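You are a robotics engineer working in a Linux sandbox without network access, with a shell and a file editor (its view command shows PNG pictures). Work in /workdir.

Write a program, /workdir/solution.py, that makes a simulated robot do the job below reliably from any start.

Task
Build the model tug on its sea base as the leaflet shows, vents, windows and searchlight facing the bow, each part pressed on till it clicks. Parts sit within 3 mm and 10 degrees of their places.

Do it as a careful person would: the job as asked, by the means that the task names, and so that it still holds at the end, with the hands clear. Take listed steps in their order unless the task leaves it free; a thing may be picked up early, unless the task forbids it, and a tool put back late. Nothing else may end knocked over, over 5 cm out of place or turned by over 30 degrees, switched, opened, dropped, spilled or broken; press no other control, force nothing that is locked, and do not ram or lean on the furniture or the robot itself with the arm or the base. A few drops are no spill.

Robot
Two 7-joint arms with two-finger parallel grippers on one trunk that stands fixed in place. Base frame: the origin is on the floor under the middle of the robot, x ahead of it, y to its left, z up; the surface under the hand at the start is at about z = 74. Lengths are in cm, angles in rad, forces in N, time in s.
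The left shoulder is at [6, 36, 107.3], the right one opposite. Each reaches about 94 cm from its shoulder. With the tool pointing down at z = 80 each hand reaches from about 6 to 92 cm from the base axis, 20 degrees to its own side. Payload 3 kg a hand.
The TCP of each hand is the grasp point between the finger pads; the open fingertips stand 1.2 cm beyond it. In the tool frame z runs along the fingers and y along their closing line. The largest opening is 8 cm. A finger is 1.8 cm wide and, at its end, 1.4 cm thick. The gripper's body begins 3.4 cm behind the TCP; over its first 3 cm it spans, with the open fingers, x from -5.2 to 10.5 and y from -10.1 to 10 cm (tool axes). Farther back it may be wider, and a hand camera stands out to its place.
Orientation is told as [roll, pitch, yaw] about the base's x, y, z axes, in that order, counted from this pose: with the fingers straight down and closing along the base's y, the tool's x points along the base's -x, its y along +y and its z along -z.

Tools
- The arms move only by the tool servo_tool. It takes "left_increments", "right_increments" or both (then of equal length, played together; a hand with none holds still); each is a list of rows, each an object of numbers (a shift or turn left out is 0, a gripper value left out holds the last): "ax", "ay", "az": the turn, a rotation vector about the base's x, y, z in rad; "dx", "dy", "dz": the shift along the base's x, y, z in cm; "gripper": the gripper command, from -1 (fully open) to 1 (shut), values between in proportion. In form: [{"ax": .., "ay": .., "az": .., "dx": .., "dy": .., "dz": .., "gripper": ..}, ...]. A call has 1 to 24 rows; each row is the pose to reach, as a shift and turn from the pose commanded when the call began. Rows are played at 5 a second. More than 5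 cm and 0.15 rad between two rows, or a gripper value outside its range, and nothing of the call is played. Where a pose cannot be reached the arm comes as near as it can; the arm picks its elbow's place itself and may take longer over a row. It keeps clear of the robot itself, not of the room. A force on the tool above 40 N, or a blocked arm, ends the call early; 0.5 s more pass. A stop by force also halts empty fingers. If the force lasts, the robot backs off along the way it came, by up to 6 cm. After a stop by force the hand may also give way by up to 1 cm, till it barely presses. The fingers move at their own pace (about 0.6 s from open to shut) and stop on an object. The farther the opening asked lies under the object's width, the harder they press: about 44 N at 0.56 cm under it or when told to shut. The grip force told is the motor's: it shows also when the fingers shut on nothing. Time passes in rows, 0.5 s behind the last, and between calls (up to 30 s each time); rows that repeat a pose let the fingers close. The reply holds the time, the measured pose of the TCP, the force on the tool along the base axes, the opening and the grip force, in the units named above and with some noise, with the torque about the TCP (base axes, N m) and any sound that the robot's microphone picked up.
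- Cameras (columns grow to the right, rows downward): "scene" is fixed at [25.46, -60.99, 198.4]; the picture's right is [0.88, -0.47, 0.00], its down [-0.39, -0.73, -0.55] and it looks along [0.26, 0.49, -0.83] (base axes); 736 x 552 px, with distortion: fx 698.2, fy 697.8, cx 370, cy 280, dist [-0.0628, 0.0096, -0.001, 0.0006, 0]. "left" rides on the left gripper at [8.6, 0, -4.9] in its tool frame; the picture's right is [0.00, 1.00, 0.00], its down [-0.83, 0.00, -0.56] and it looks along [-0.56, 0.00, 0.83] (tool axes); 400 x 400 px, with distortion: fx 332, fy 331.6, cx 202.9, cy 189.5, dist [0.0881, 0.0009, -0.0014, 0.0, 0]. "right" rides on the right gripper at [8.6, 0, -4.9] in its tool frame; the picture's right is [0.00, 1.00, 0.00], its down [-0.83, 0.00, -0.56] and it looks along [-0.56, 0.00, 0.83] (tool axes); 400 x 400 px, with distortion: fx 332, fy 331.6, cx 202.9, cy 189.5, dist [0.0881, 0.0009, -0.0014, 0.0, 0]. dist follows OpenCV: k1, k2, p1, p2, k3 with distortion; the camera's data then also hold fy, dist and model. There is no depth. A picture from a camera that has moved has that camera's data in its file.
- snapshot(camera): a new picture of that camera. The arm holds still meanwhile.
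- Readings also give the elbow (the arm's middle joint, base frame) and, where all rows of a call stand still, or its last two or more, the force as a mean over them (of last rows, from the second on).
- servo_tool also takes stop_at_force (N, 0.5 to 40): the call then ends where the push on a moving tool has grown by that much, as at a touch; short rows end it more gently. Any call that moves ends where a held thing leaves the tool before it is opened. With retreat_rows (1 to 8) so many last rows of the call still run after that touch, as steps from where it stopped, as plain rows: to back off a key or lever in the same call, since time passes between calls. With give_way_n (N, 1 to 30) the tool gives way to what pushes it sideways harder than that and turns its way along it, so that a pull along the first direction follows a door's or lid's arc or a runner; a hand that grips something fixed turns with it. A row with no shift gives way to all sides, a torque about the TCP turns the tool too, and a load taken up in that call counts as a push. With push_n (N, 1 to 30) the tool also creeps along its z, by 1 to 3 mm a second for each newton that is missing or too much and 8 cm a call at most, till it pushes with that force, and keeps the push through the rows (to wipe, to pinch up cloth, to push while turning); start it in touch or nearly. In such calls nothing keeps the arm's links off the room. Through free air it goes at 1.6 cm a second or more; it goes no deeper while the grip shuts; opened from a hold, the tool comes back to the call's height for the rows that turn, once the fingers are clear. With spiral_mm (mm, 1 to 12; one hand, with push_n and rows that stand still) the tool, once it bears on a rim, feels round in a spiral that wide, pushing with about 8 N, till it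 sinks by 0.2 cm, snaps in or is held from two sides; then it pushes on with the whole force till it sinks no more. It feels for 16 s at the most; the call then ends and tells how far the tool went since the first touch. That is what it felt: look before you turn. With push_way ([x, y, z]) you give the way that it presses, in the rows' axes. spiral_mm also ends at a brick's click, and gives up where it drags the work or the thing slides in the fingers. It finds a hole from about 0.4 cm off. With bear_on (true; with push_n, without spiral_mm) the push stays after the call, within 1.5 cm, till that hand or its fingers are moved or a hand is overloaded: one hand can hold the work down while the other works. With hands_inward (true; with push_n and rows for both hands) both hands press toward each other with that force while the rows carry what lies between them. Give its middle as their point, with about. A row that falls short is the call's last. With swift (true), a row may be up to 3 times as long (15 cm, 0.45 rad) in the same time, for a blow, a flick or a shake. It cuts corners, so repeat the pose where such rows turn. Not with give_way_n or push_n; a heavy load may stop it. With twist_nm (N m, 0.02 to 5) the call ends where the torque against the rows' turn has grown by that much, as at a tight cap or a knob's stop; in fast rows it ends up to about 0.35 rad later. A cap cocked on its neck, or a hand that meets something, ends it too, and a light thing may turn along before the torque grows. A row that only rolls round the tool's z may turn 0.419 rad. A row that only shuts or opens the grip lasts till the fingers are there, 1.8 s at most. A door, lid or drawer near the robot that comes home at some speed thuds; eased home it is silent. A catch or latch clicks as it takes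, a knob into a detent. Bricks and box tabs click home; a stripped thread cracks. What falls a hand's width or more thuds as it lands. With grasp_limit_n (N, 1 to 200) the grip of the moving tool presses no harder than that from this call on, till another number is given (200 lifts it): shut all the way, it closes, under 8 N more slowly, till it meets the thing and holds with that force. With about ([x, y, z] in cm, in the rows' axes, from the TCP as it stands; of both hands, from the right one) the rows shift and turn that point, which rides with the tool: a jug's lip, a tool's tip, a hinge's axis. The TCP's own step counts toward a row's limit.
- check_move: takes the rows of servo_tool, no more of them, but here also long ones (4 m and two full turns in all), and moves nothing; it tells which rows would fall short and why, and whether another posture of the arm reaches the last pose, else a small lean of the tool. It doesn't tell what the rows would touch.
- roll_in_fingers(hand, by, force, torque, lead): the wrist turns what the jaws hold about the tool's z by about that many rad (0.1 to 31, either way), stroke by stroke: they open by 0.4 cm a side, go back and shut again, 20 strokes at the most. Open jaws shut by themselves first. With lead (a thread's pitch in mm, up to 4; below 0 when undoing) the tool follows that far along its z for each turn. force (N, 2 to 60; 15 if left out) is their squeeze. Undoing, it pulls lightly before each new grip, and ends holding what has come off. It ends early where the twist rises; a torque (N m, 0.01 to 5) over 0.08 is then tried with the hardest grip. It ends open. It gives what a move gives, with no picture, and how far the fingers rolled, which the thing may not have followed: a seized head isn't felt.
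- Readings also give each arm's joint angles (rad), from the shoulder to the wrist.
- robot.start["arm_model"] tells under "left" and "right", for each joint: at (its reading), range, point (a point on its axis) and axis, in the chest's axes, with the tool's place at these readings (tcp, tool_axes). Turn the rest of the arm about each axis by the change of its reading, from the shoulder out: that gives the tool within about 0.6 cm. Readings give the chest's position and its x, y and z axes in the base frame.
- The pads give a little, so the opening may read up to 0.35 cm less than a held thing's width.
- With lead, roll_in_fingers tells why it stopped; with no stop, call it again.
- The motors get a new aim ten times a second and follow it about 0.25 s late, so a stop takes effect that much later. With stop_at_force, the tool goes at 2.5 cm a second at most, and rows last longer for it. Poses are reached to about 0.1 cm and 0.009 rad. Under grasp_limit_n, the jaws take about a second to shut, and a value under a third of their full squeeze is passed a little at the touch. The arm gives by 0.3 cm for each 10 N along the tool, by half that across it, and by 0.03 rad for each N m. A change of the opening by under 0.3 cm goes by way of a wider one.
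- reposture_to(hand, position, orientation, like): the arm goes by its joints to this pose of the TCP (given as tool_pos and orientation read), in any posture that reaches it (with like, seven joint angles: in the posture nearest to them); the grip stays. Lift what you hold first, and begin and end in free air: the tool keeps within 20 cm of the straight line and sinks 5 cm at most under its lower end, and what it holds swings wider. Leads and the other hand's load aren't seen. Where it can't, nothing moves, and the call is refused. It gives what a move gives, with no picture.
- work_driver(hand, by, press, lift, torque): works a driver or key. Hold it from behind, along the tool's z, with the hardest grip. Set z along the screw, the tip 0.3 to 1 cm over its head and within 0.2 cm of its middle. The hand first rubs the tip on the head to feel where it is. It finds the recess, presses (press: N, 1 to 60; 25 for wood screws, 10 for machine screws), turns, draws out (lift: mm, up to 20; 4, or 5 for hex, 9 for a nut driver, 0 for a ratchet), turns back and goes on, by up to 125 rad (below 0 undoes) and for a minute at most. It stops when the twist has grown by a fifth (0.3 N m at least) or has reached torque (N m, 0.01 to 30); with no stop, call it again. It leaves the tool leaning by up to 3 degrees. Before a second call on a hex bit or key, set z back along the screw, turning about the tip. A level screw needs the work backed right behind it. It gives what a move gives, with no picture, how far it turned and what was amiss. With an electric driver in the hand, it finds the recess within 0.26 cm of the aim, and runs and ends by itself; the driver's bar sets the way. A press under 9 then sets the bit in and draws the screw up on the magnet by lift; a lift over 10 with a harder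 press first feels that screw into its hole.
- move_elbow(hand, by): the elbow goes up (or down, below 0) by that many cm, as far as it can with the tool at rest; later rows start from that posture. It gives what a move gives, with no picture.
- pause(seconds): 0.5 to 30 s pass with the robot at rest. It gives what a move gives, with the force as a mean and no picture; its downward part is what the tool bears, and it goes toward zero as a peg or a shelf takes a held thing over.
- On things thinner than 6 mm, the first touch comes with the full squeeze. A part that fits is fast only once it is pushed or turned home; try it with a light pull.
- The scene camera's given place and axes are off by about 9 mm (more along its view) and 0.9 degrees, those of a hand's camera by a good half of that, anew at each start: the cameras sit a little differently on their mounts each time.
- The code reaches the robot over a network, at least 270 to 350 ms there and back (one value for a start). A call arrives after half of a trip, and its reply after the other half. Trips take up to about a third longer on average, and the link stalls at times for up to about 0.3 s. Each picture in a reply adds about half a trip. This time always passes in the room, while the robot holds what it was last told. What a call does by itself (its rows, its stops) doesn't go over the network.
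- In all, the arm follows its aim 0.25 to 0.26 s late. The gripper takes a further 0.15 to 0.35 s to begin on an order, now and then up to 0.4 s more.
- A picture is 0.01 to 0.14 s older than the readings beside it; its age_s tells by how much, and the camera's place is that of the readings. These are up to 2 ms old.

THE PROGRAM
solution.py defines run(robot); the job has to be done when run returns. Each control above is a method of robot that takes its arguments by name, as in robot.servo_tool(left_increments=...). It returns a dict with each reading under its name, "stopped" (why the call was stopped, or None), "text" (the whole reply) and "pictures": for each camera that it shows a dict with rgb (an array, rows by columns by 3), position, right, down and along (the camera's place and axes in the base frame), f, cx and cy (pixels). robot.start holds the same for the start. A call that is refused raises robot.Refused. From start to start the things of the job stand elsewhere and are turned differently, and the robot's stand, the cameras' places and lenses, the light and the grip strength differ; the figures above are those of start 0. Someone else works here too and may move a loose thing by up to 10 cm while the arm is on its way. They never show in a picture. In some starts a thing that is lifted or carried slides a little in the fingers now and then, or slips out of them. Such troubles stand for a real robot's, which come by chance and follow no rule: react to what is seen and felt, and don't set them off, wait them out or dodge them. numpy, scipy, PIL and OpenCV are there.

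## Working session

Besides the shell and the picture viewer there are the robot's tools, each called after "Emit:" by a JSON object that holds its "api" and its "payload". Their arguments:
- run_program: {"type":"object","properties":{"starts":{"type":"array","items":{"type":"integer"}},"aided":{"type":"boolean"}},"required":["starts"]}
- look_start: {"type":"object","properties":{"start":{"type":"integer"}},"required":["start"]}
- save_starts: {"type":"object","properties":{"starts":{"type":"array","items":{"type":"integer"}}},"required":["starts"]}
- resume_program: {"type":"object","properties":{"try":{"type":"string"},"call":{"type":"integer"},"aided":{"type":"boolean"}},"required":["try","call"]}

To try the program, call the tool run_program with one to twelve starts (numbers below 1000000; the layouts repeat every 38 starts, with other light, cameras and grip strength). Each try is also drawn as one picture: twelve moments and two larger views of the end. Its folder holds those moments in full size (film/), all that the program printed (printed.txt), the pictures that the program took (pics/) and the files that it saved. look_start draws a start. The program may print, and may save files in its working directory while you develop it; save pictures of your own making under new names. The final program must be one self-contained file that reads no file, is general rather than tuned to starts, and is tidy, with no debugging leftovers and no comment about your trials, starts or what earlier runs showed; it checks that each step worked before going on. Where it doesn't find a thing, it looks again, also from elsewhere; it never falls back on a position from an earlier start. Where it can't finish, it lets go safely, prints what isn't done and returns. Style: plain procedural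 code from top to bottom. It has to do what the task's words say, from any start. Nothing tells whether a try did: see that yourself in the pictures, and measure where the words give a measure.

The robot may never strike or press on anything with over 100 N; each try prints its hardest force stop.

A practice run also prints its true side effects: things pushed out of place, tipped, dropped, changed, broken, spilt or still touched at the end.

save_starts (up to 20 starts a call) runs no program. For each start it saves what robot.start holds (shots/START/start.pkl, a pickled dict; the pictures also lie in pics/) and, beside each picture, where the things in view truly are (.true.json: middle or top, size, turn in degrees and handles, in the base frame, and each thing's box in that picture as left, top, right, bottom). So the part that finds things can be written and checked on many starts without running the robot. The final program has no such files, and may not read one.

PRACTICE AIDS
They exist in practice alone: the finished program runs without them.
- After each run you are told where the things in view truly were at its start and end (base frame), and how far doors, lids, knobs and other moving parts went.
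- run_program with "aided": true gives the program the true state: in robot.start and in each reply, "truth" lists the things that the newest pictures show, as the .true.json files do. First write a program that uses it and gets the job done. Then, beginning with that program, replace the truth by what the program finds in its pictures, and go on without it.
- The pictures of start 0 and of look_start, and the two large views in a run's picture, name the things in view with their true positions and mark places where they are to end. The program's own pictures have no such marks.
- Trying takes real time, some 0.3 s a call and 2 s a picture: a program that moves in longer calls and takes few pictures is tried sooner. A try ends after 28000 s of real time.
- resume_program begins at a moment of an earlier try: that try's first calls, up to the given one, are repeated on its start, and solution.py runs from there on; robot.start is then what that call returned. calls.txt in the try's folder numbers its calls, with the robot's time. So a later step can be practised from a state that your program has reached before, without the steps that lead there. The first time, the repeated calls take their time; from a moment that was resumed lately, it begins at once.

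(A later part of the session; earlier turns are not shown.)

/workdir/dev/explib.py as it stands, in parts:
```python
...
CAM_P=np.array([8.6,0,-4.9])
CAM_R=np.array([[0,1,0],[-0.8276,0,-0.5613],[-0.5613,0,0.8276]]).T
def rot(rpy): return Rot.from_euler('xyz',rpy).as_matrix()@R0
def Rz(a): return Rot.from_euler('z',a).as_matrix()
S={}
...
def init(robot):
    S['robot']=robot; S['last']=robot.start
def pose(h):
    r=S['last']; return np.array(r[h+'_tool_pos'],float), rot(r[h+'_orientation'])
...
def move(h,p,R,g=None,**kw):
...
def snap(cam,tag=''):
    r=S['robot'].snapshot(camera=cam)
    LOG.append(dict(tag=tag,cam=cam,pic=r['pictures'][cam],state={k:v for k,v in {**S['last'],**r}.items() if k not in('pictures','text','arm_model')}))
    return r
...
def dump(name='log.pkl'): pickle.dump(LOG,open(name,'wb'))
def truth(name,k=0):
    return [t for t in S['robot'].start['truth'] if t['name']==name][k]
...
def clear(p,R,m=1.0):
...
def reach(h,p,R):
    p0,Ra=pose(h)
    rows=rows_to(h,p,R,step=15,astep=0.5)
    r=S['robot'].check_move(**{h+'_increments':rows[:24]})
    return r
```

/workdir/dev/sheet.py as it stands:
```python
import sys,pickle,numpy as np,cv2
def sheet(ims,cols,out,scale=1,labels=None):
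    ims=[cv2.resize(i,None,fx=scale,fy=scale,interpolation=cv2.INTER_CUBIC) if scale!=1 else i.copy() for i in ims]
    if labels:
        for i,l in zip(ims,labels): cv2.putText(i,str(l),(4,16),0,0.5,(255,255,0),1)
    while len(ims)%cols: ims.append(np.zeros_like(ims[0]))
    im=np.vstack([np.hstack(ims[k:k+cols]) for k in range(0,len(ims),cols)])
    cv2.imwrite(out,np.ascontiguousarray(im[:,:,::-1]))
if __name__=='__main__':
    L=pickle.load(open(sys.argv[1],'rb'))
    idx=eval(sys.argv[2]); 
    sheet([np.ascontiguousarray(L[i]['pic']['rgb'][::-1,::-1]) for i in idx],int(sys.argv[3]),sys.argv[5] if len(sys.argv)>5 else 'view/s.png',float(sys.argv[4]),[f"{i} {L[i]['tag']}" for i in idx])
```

View /workdir/view/s.png

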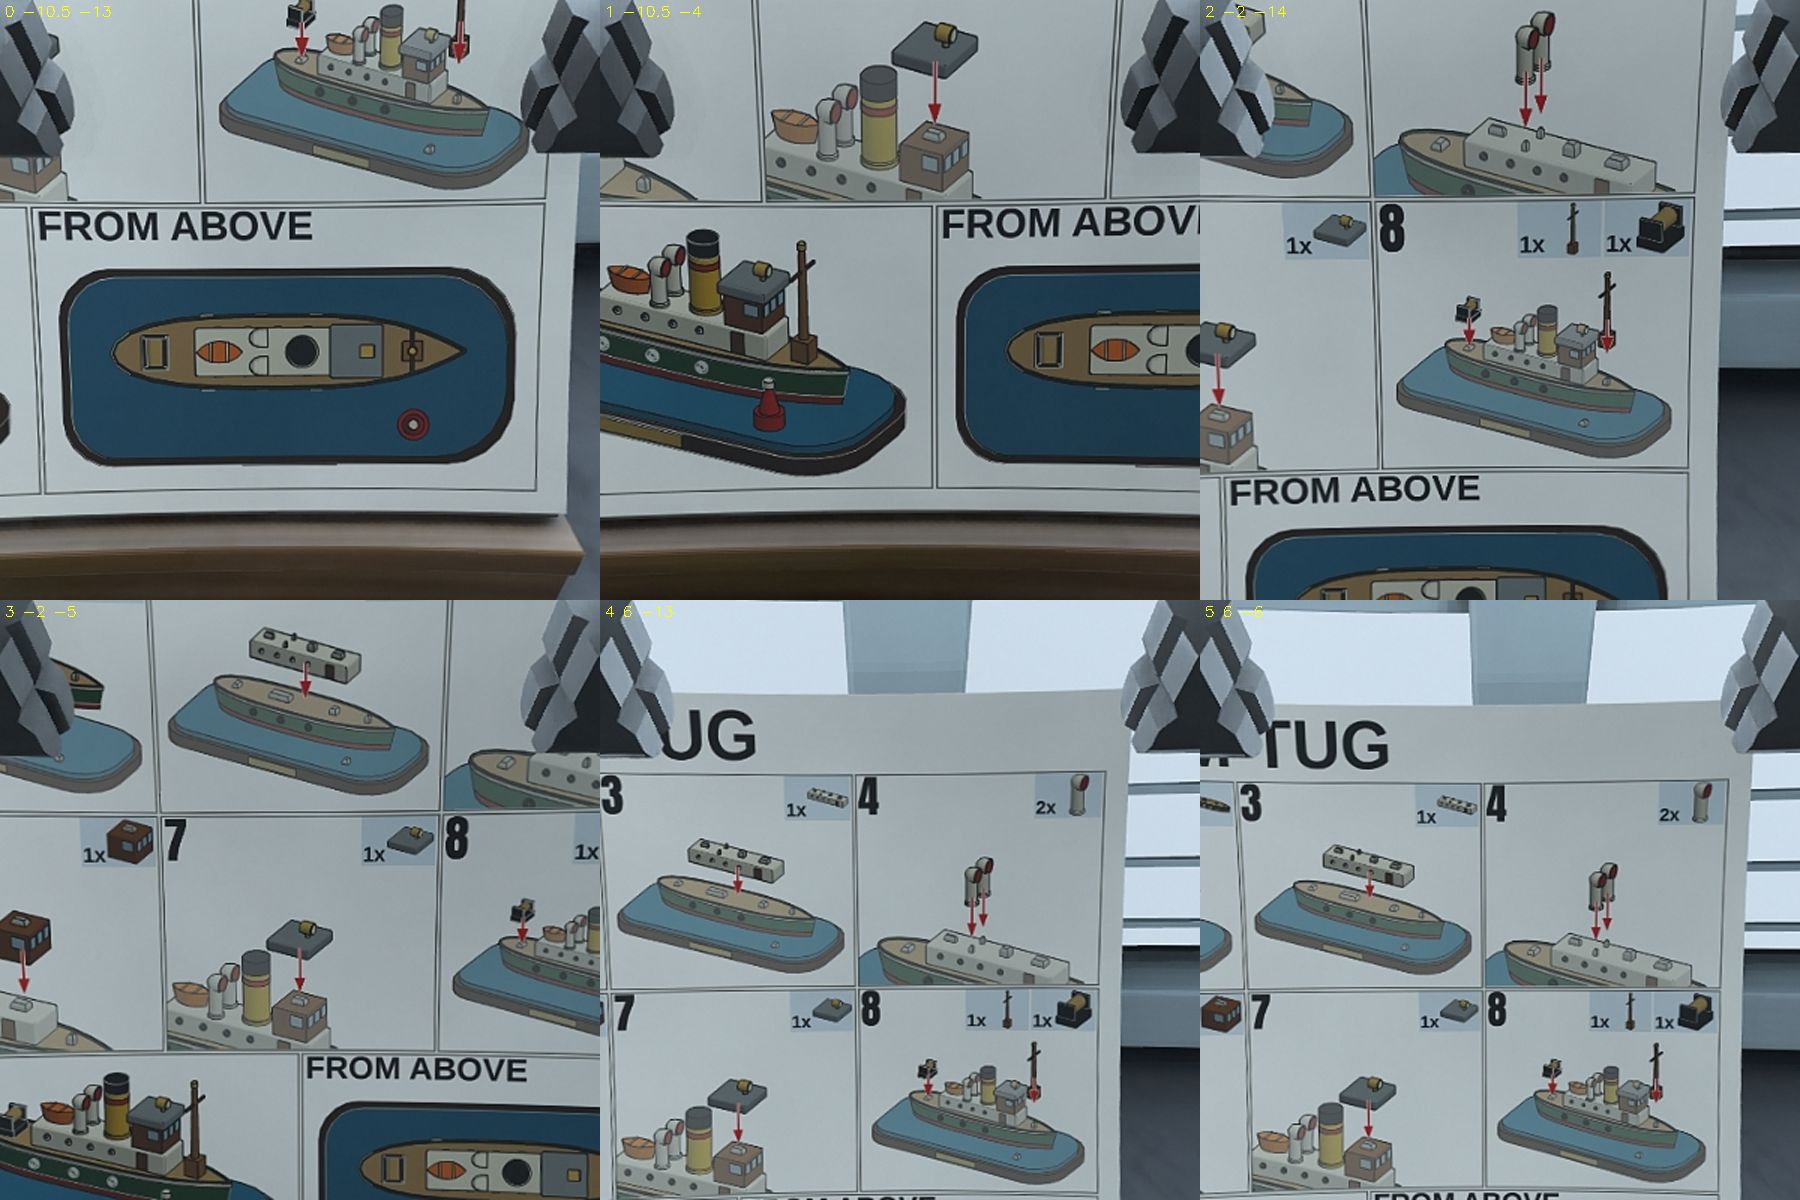

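View /workdir/view/s2.png

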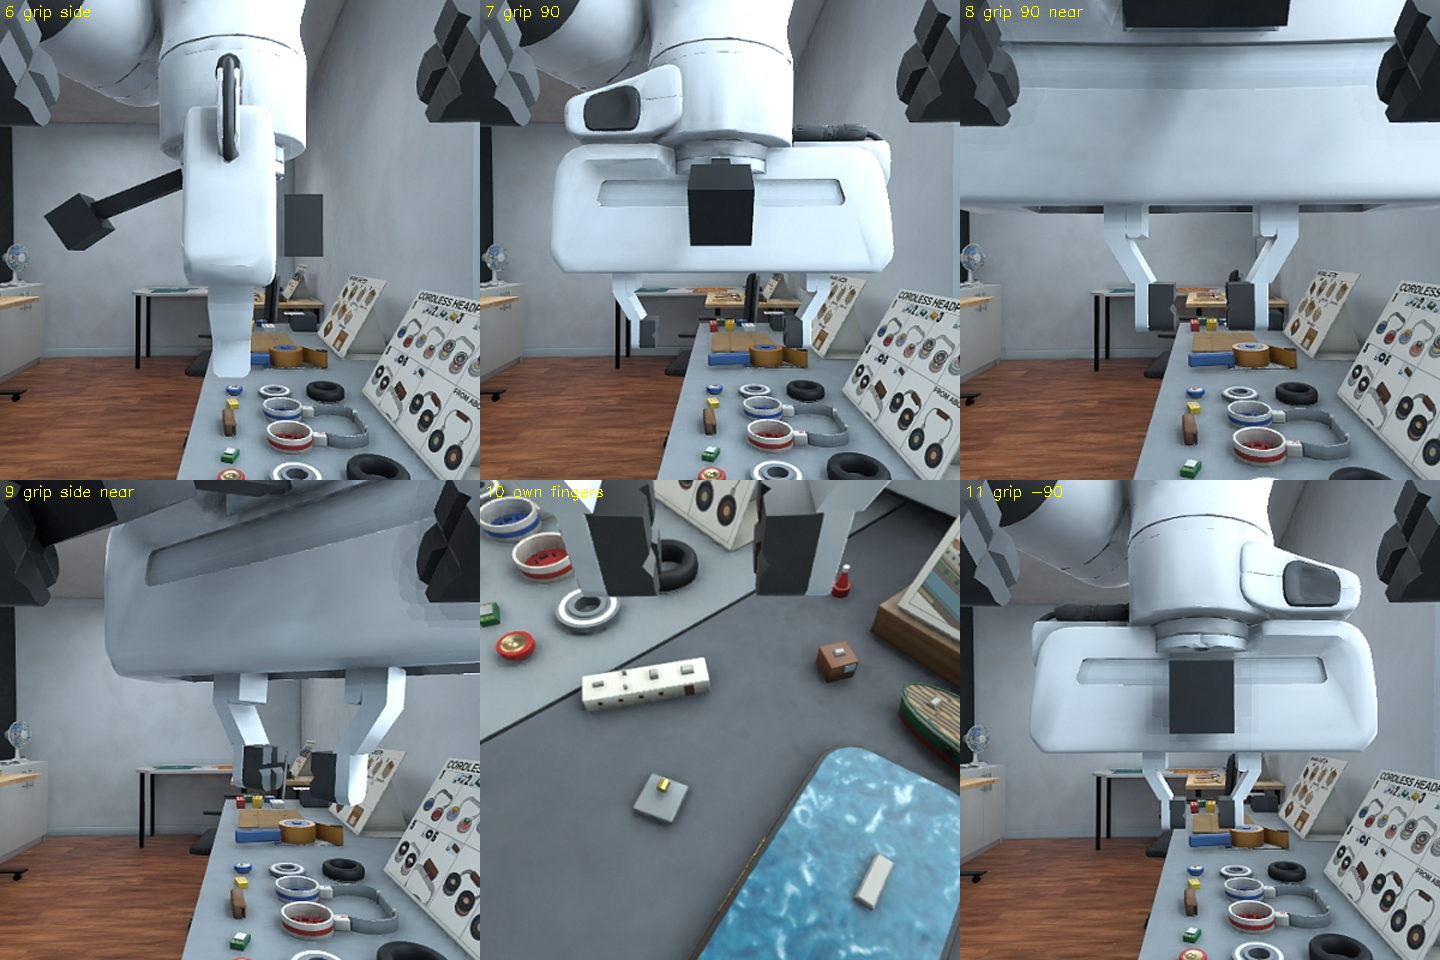

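```bash
cd /workdir; cat > dev/e3.py <<'E'
def ok(h,p,R):
    return 'every row' in reach(h,p,R)['text']
def views(h,name,k,off,dist,specs):
    t=truth(name,k); yaw=np.radians(t['yaw'])
    c=np.array(t['centre'])+Rz(yaw)@np.array(off)
    for az,tilt in specs:
        a=(yaw+np.radians(az)+np.pi)%(2*np.pi)-np.pi
        a=(a+2.2)%(2*np.pi)-2.2
        if a>3.7: continue
        R=Rz(a)@rot([0,np.radians(34.1-tilt),0])
        for d in (dist,dist+2,dist+4):
            p=c-R@CAM_R[:,2]*d-R@CAM_P
            if clear(p,R): break
        else: print('blocked',name,az,tilt); continue
        p0,Ra=pose(h)
        y0=S.get('yaw'+h,0.0)
        hi=np.r_[p[:2],max(p[2],92)]
        move(h,np.r_[p0[:2],max(p0[2],92)],Ra)
        if abs(a-y0)>2.5: move(h,np.r_[p0[:2],max(p0[2],92)],rot([0,0,(a+y0)/2])); S['yaw'+h]=(a+y0)/2
        if not ok(h,hi,R): print('unreach',name,az,tilt); continue
        move(h,hi,R); S['yaw'+h]=a
        if not ok(h,p,R): print('unreach2',name,az,tilt); continue
        move(h,p,R)
        snap(h,f'{name}{k} {az} {tilt}')
def run(robot):
    init(robot)
    pickle.dump(robot.start['truth'],open('truth.pkl','wb'))
    move('right',[35,-45,108],rot([0,0,0]))
    std=[(0,0),(0,34),(0,62),(45,50),(90,62),(90,20),(135,50),(180,62),(180,30),(225,50),(270,62),(315,50)]
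    few=[(90,0),(0,34),(90,34),(90,62),(180,34),(270,34),(270,62),(180,62),(0,62)]
    views('left','wheelhouse roof',0,[0,0,0],12,std)
    views('left','wheelhouse',0,[0,0,0],12,std)
    views('left','model buoy',0,[0,0,0],13,[(270,34),(250,60),(230,50),(270,10)])
    views('left','deckhouse',0,[0,0,0],16,few)
    views('left','deckhouse',0,[-3,0,1],11,[(90,0),(90,50),(0,50)])
    views('left','deckhouse',0,[3,0,1],11,[(90,0),(90,50),(180,50)])
    views('left','model hull',0,[0,0,0],26,[(90,34),(90,10),(90,55),(0,34)])
    views('left','model hull',0,[-7,0,1],15,[(90,34),(90,5),(90,60),(0,40),(180,40)])
    views('left','model hull',0,[7,0,1],15,[(90,34),(90,10),(90,60),(0,40)])
    views('left','model sea base',0,[0,0,0],32,[(90,0),(180,34),(90,34),(270,34),(90,60)])
    views('left','model sea base',0,[8,0,0],15,[(90,0),(180,34),(90,55),(270,55),(180,60)])
    views('left','model sea base',0,[-5,0,0],15,[(90,0),(180,34),(90,55),(270,55),(180,60)])
    p0,Ra=pose('left'); move('left',np.r_[p0[:2],105],Ra); move('left',[45,35,108],rot([0,0,S['yawleft']/2])); move('left',[35,45,108],rot([0,0,0]))
    views('right','cowl vent',0,[0,0,0],12,std)
    views('right','cowl vent',1,[0,0,0],12,std)
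    views('right','model smokestack',0,[0,0,0],13,[(0,0),(0,34),(0,65),(90,65),(180,50)])
    views('right','lifeboat',0,[0,0,0],12,std)
    views('right','model winch',0,[0,0,0],12,std)
    views('right','model mast',0,[0,0,0],16,std)
    dump()
E
cat dev/explib.py dev/e3.py > solution.py
```

```text
(no output)
```

Emit:
{"api": "run_program", "payload": {"starts": [13], "aided": true}}

```text
start 13: the program ran to its end; ended at 849 s after 711 calls; force stops 0; side effects: none; picture: runs/005_start13/film.png
truly, at the start (base frame, cm): model sea base middle [54.7, 5.3, 75.6], turned -164.0 degrees; model hull middle [77.5, 3.0, 76.0], turned -88.0 degrees; deckhouse middle [57.6, 34.8, 75.5], turned -28.0 degrees; wheelhouse middle [75.9, 23.5, 75.5], turned -23.0 degrees; wheelhouse roof middle [51.2, 22.4, 75.1], turned 30.0 degrees; cowl vent middle [58.3, -25.5, 75.9], turned -170.0 degrees; cowl vent middle [69.0, -19.1, 75.9], turned 14.0 degrees; model smokestack middle [54.0, -14.6, 76.9], turned -29.0 degrees; lifeboat middle [69.8, -9.7, 74.6], turned 84.0 degrees; model winch middle [56.7, -21.2, 75.0], turned 60.0 degrees; model mast middle [80.1, -25.3, 78.8], turned 85.0 degrees; model buoy middle [86.5, 32.4, 75.9], turned 111.0 degrees; black-based power valve middle [70.1, -39.1, 79.6], turned -125.0 degrees; small green-based valve middle [64.1, -39.1, 77.5], turned -110.0 degrees; black-based power valve middle [76.5, -39.1, 79.6], turned -65.0 degrees; model leaflet middle [94.0, 2.4, 91.3], turned -90.0 degrees
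truly, at the end (base frame, cm): model sea base middle [54.7, 5.3, 75.6], turned -164.0 degrees; model hull middle [77.5, 3.0, 76.0], turned -88.0 degrees; deckhouse middle [57.6, 34.8, 75.5], turned -28.0 degrees; wheelhouse middle [75.9, 23.5, 75.5], turned -23.0 degrees; wheelhouse roof middle [51.2, 22.4, 75.1], turned 30.0 degrees; cowl vent middle [58.3, -25.5, 75.9], turned -170.0 degrees; cowl vent middle [69.0, -19.1, 75.9], turned 14.0 degrees; model smokestack middle [54.0, -14.6, 76.9], turned -29.0 degrees; lifeboat middle [69.8, -9.7, 74.6], turned 84.0 degrees; model winch middle [56.7, -21.2, 75.0], turned 60.0 degrees; model mast middle [80.1, -25.3, 78.8], turned 85.0 degrees; model buoy middle [86.5, 32.4, 75.9], turned 111.0 degrees; brown-based rectifier valve middle [76.5, -45.5, 79.0], turned -70.0 degrees; drilled wooden block middle [70.6, -45.5, 75.2], turned -90.0 degrees; black-based power valve middle [76.5, -51.9, 79.6], turned -105.0 degrees; black-based power valve middle [70.1, -51.9, 79.6], turned -80.0 degrees
short left [55.  24.6 92. ] 0.3 0.004
short left [52.8 23.3 92. ] 0.31 0.004
short left [51.2 23.1 92. ] 0.32 0.004
unreach wheelhouse roof 135 50
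unreach wheelhouse roof 180 62
unreach wheelhouse roof 180 30
unreach wheelhouse 0 0
short left [76.3 23.7 80.8] 0.34 0.005
blocked wheelhouse 180 62
unreach wheelhouse 180 30
unreach wheelhouse 225 50
short left [76.1 23.1 80.8] 0.37 0.007
blocked model buoy 270 34
short left [76.1 22.8 92. ] 0.38 0.004
short left [85.1 32.4 92. ] 0.4 0.005
blocked model buoy 270 10
short left [58.  34.6 92. ] 0.32 0.006
unreach model hull 90 10
unreach model hull 90 5
short left [77.2 10.6 92. ] 0.49 0.006
unreach model hull 90 34
unreach model hull 90 10
unreach2 model hull 0 40
short left [56.5  5.8 92. ] 0.32 0.005
blocked cowl vent 0 62
short right [ 57.6 -21.2  92. ] 0.3 0.005
short right [ 58.5 -25.5  92. ] 0.33 0.008
blocked cowl vent 270 62
blocked cowl vent 0 0
short right [ 68.4 -19.4  92. ] 0.37 0.008
short right [ 69.3 -18.7  92. ] 0.3 0.002
blocked cowl vent 135 50
short right [ 68.8 -18.4  92. ] 0.32 0.003
short right [70.3 -5.4 81.7] 0.34 0.008
blocked lifeboat 90 62
short right [69.1 -9.6 92. ] 0.3 0.011
blocked model winch 0 0
short right [ 57.1 -20.6  92. ] 0.36 0.005
short right [ 80.5 -21.   92. ] 0.3 0.004
blocked model mast 0 62
short right [ 81.8 -27.3  86.7] 0.42 0.005
blocked model mast 90 62
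short right [ 81.9 -27.4  92. ] 0.32 0.005
blocked model mast 180 62
short right [ 75.8 -25.   92. ] 0.35 0.005
short right [ 78.1 -27.   92. ] 0.37 0.003
```

```bash
cd /workdir; python3 -c "
import pickle,glob
L=pickle.load(open(sorted(glob.glob('runs/*/log.pkl'))[-1],'rb'))
print([(i,l['tag']) for i,l in enumerate(L)])"
```

```text
[(0, 'wheelhouse roof0 0 0'), (1, 'wheelhouse roof0 0 34'), (2, 'wheelhouse roof0 0 62'), (3, 'wheelhouse roof0 45 50'), (4, 'wheelhouse roof0 90 62'), (5, 'wheelhouse roof0 90 20'), (6, 'wheelhouse roof0 225 50'), (7, 'wheelhouse roof0 270 62'), (8, 'wheelhouse roof0 315 50'), (9, 'wheelhouse0 0 34'), (10, 'wheelhouse0 0 62'), (11, 'wheelhouse0 45 50'), (12, 'wheelhouse0 90 62'), (13, 'wheelhouse0 90 20'), (14, 'wheelhouse0 135 50'), (15, 'wheelhouse0 270 62'), (16, 'wheelhouse0 315 50'), (17, 'model buoy0 250 60'), (18, 'model buoy0 230 50'), (19, 'deckhouse0 90 0'), (20, 'deckhouse0 0 34'), (21, 'deckhouse0 90 34'), (22, 'deckhouse0 90 62'), (23, 'deckhouse0 180 34'), (24, 'deckhouse0 270 34'), (25, 'deckhouse0 270 62'), (26, 'deckhouse0 180 62'), (27, 'deckhouse0 0 62'), (28, 'deckhouse0 90 0'), (29, 'deckhouse0 90 50'), (30, 'deckhouse0 0 50'), (31, 'deckhouse0 90 0'), (32, 'deckhouse0 90 50'), (33, 'deckhouse0 180 50'), (34, 'model hull0 90 34'), (35, 'model hull0 90 55'), (36, 'model hull0 0 34'), (37, 'model hull0 90 34'), (38, 'model hull0 90 60'), (39, 'model hull0 0 40'), (40, 'model hull0 180 40'), (41, 'model hull0 90 60'), (42, 'model sea base0 90 0'), (43, 'model sea base0 180 34'), (44, 'model sea base0 90 34'), (45, 'model sea base0 270 34'), (46, 'model sea base0 90 60'), (47, 'model sea base0 90 0'), (48, 'model sea base0 180 34'), (49, 'model sea base0 90 55'), (50, 'model sea base0 270 55'), (51, 'model sea base0 180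 60'), (52, 'model sea base0 90 0'), (53, 'model sea base0 180 34'), (54, 'model sea base0 90 55'), (55, 'model sea base0 270 55'), (56, 'model sea base0 180 60'), (57, 'cowl vent0 0 0'), (58, 'cowl vent0 0 34'), (59, 'cowl vent0 45 50'), (60, 'cowl vent0 90 62'), (61, 'cowl vent0 90 20'), (62, 'cowl vent0 135 50'), (63, 'cowl vent0 180 62'), (64, 'cowl vent0 180 30'), (65, 'cowl vent0 225 50'), (66, 'cowl vent0 315 50'), (67, 'cowl vent1 0 34'), (68, 'cowl vent1 0 62'), (69, 'cowl vent1 45 50'), (70, 'cowl vent1 90 62'), (71, 'cowl vent1 90 20'), (72, 'cowl vent1 180 62'), (73, 'cowl vent1 180 30'), (74, 'cowl vent1 225 50'), (75, 'cowl vent1 270 62'), (76, 'cowl vent1 315 50'), (77, 'model smokestack0 0 0'), (78, 'model smokestack0 0 34'), (79, 'model smokestack0 0 65'), (80, 'model smokestack0 90 65'), (81, 'model smokestack0 180 50'), (82, 'lifeboat0 0 0'), (83, 'lifeboat0 0 34'), (84, 'lifeboat0 0 62'), (85, 'lifeboat0 45 50'), (86, 'lifeboat0 90 20'), (87, 'lifeboat0 180 62'), (88, 'lifeboat0 180 30'), (89, 'lifeboat0 225 50'), (90, 'lifeboat0 270 62'), (91, 'lifeboat0 315 50'), (92, 'model winch0 0 34'), (93, 'model winch0 0 62'), (94, 'model winch0 45 50'), (95, 'model winch0 90 62'), (96, 'model winch0 90 20'), (97, 'model winch0 135 50'), (98, 'model winch0 180 62'), (99, 'model winch0 180 30'), (100, 'model winch0 225 50'), (101, 'model winch0 270 62'), (102, 'model winch0 315 50'), (103, 'model mast0 0 0'), (104, 'model mast0 0 34'), (105, 'model mast0 45 50'), (106, 'model mast0 90 20'), (107, 'model mast0 180 30'), (108, 'model mast0 225 50'), (109, 'model mast0 270 62'), (110, 'model mast0 315 50')]
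```

```bash
cd /workdir; cat > dev/crops.py <<'E'
import sys,pickle,numpy as np,cv2
sys.path.insert(0,'dev')
from sheet import sheet
L=pickle.load(open(sys.argv[1],'rb'))
idx=eval(sys.argv[2]); w=int(sys.argv[5])
sheet([np.ascontiguousarray(L[i]['pic']['rgb'][190-w:190+w,203-w:203+w][::-1,::-1]) for i in idx],int(sys.argv[3]),sys.argv[6],float(sys.argv[4]),[f"{i} {L[i]['tag']}" for i in idx])
E
python3 dev/crops.py runs/005_start13/log.pkl "list(range(0,19))+[77,78,79,80,81]" 6 1.5 100 view/s.png;python3 dev/crops.py runs/005_start13/log.pkl "[57,58,59,60,61,63,64,65,68,75,82,83,84,85,86,90,92,93,94,95,96,98,100,101]" 6 2 75 view/s2.png
```

```text
(no output)
```

View /workdir/view/s.png

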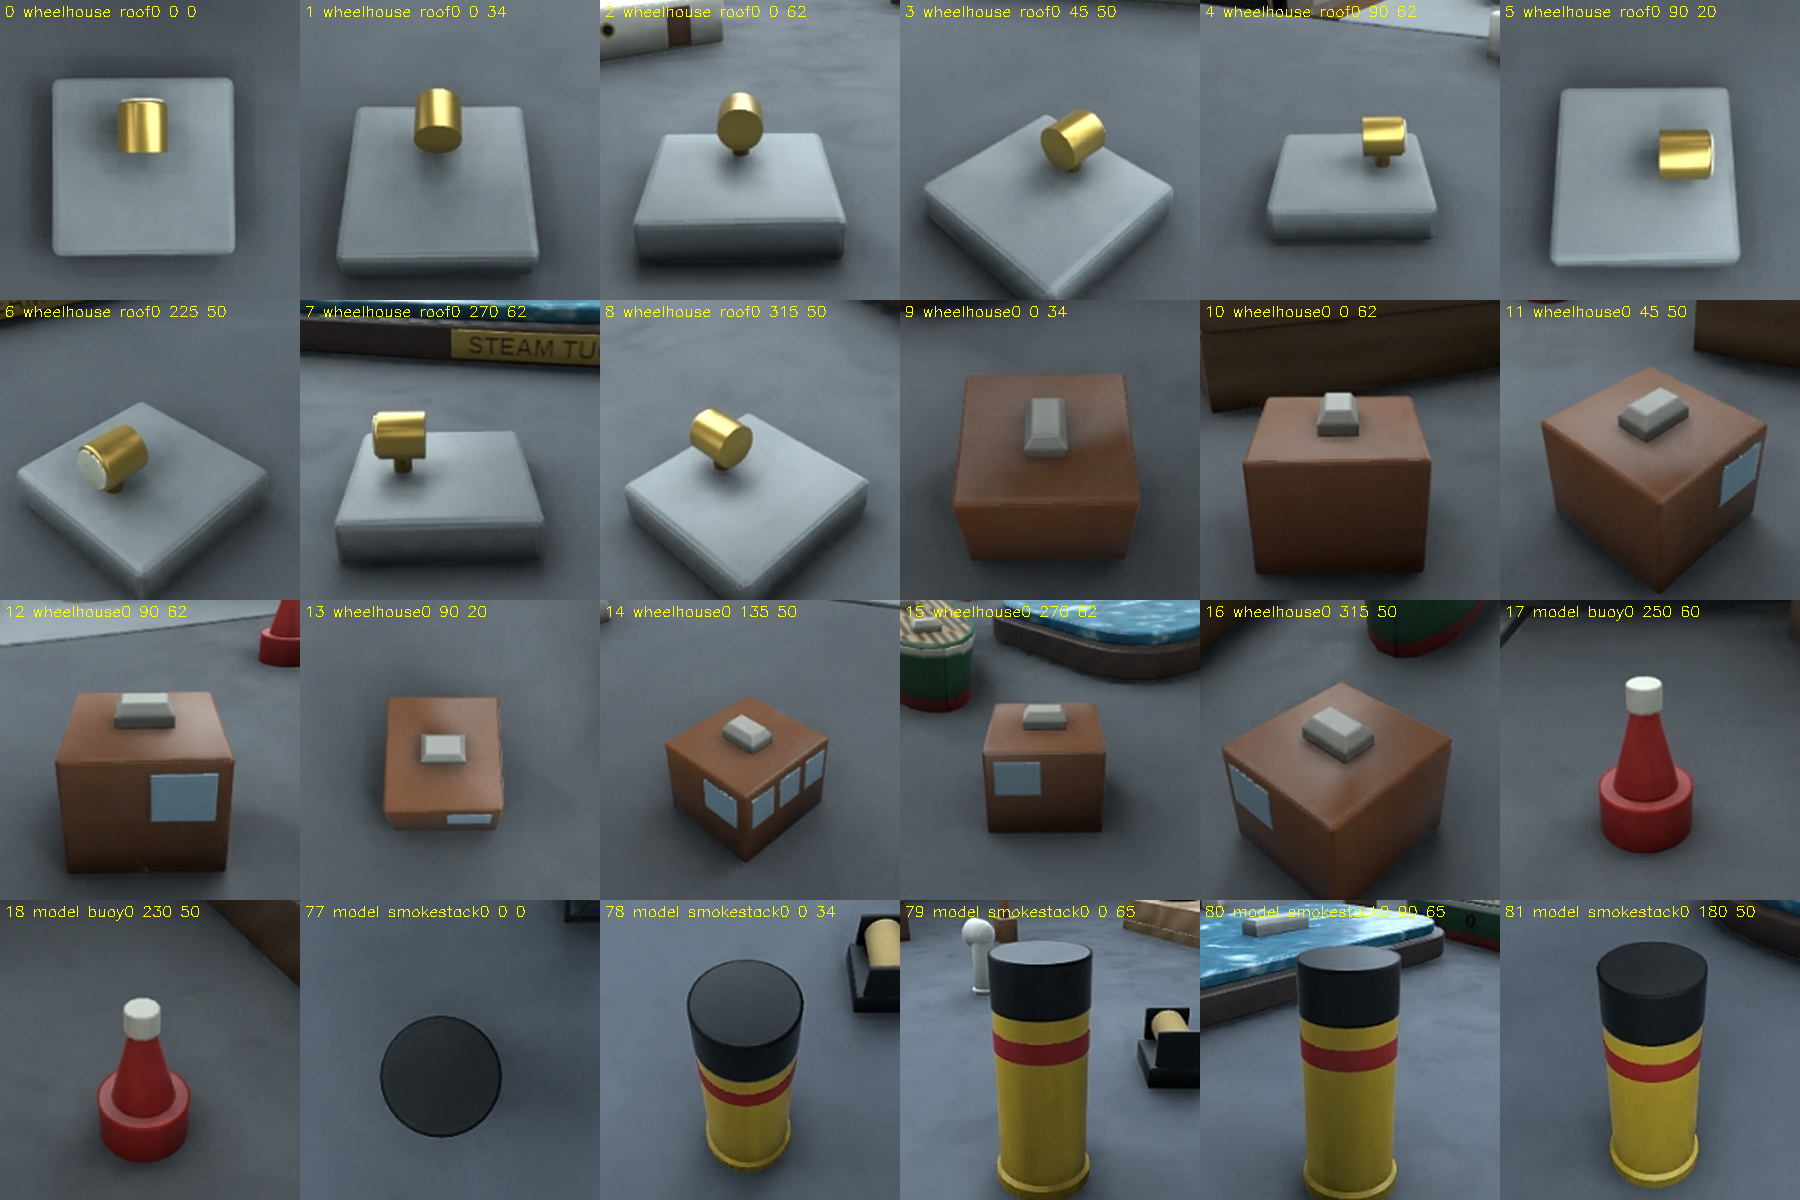

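View /workdir/view/s2.png

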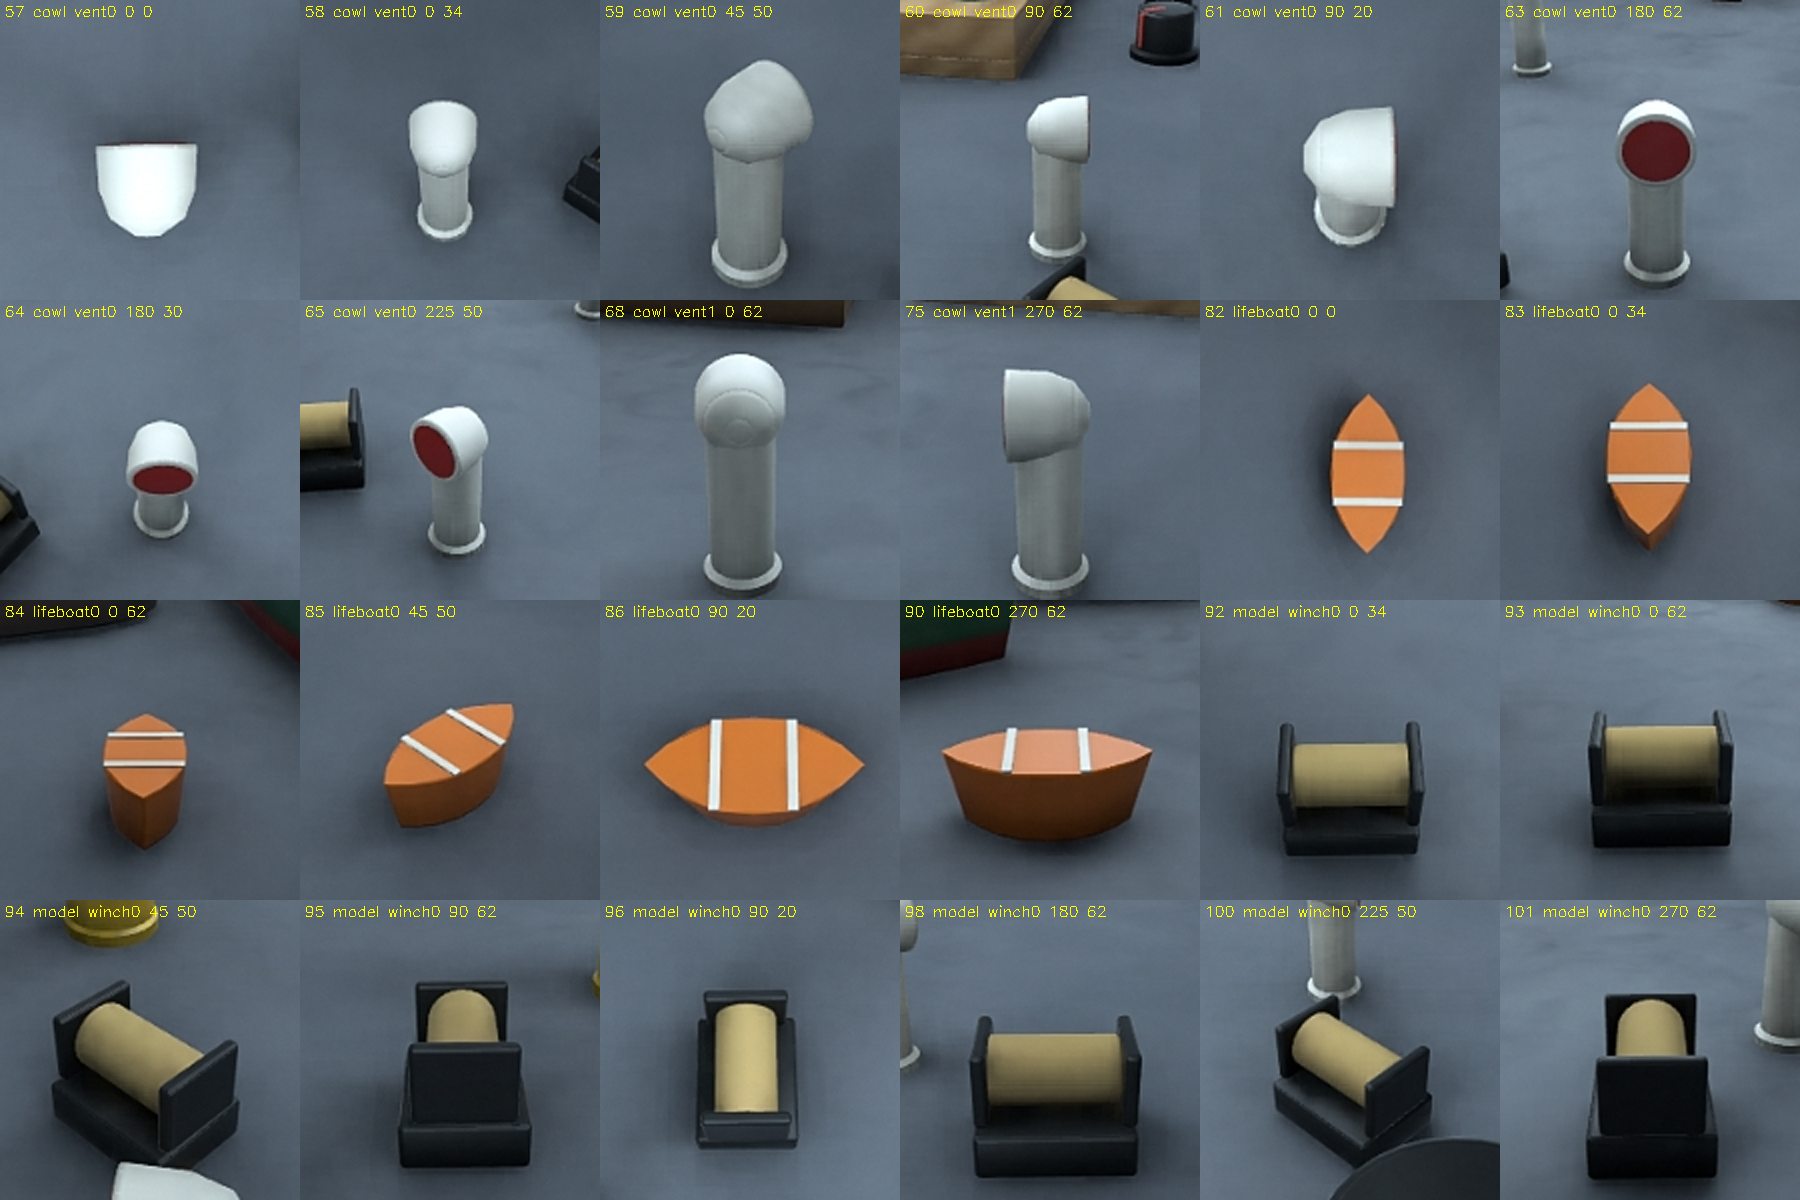

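```bash
cd /workdir; python3 dev/sheet.py runs/005_start13/log.pkl "[19,22,25,28,29,30,32,33,104,105,106,109]" 4 1.1 view/s.png;python3 dev/sheet.py runs/005_start13/log.pkl "[34,35,37,38,39,41,42,46,47,49,52,55]" 4 1.1 view/s2.png
```

```text
(no output)
```

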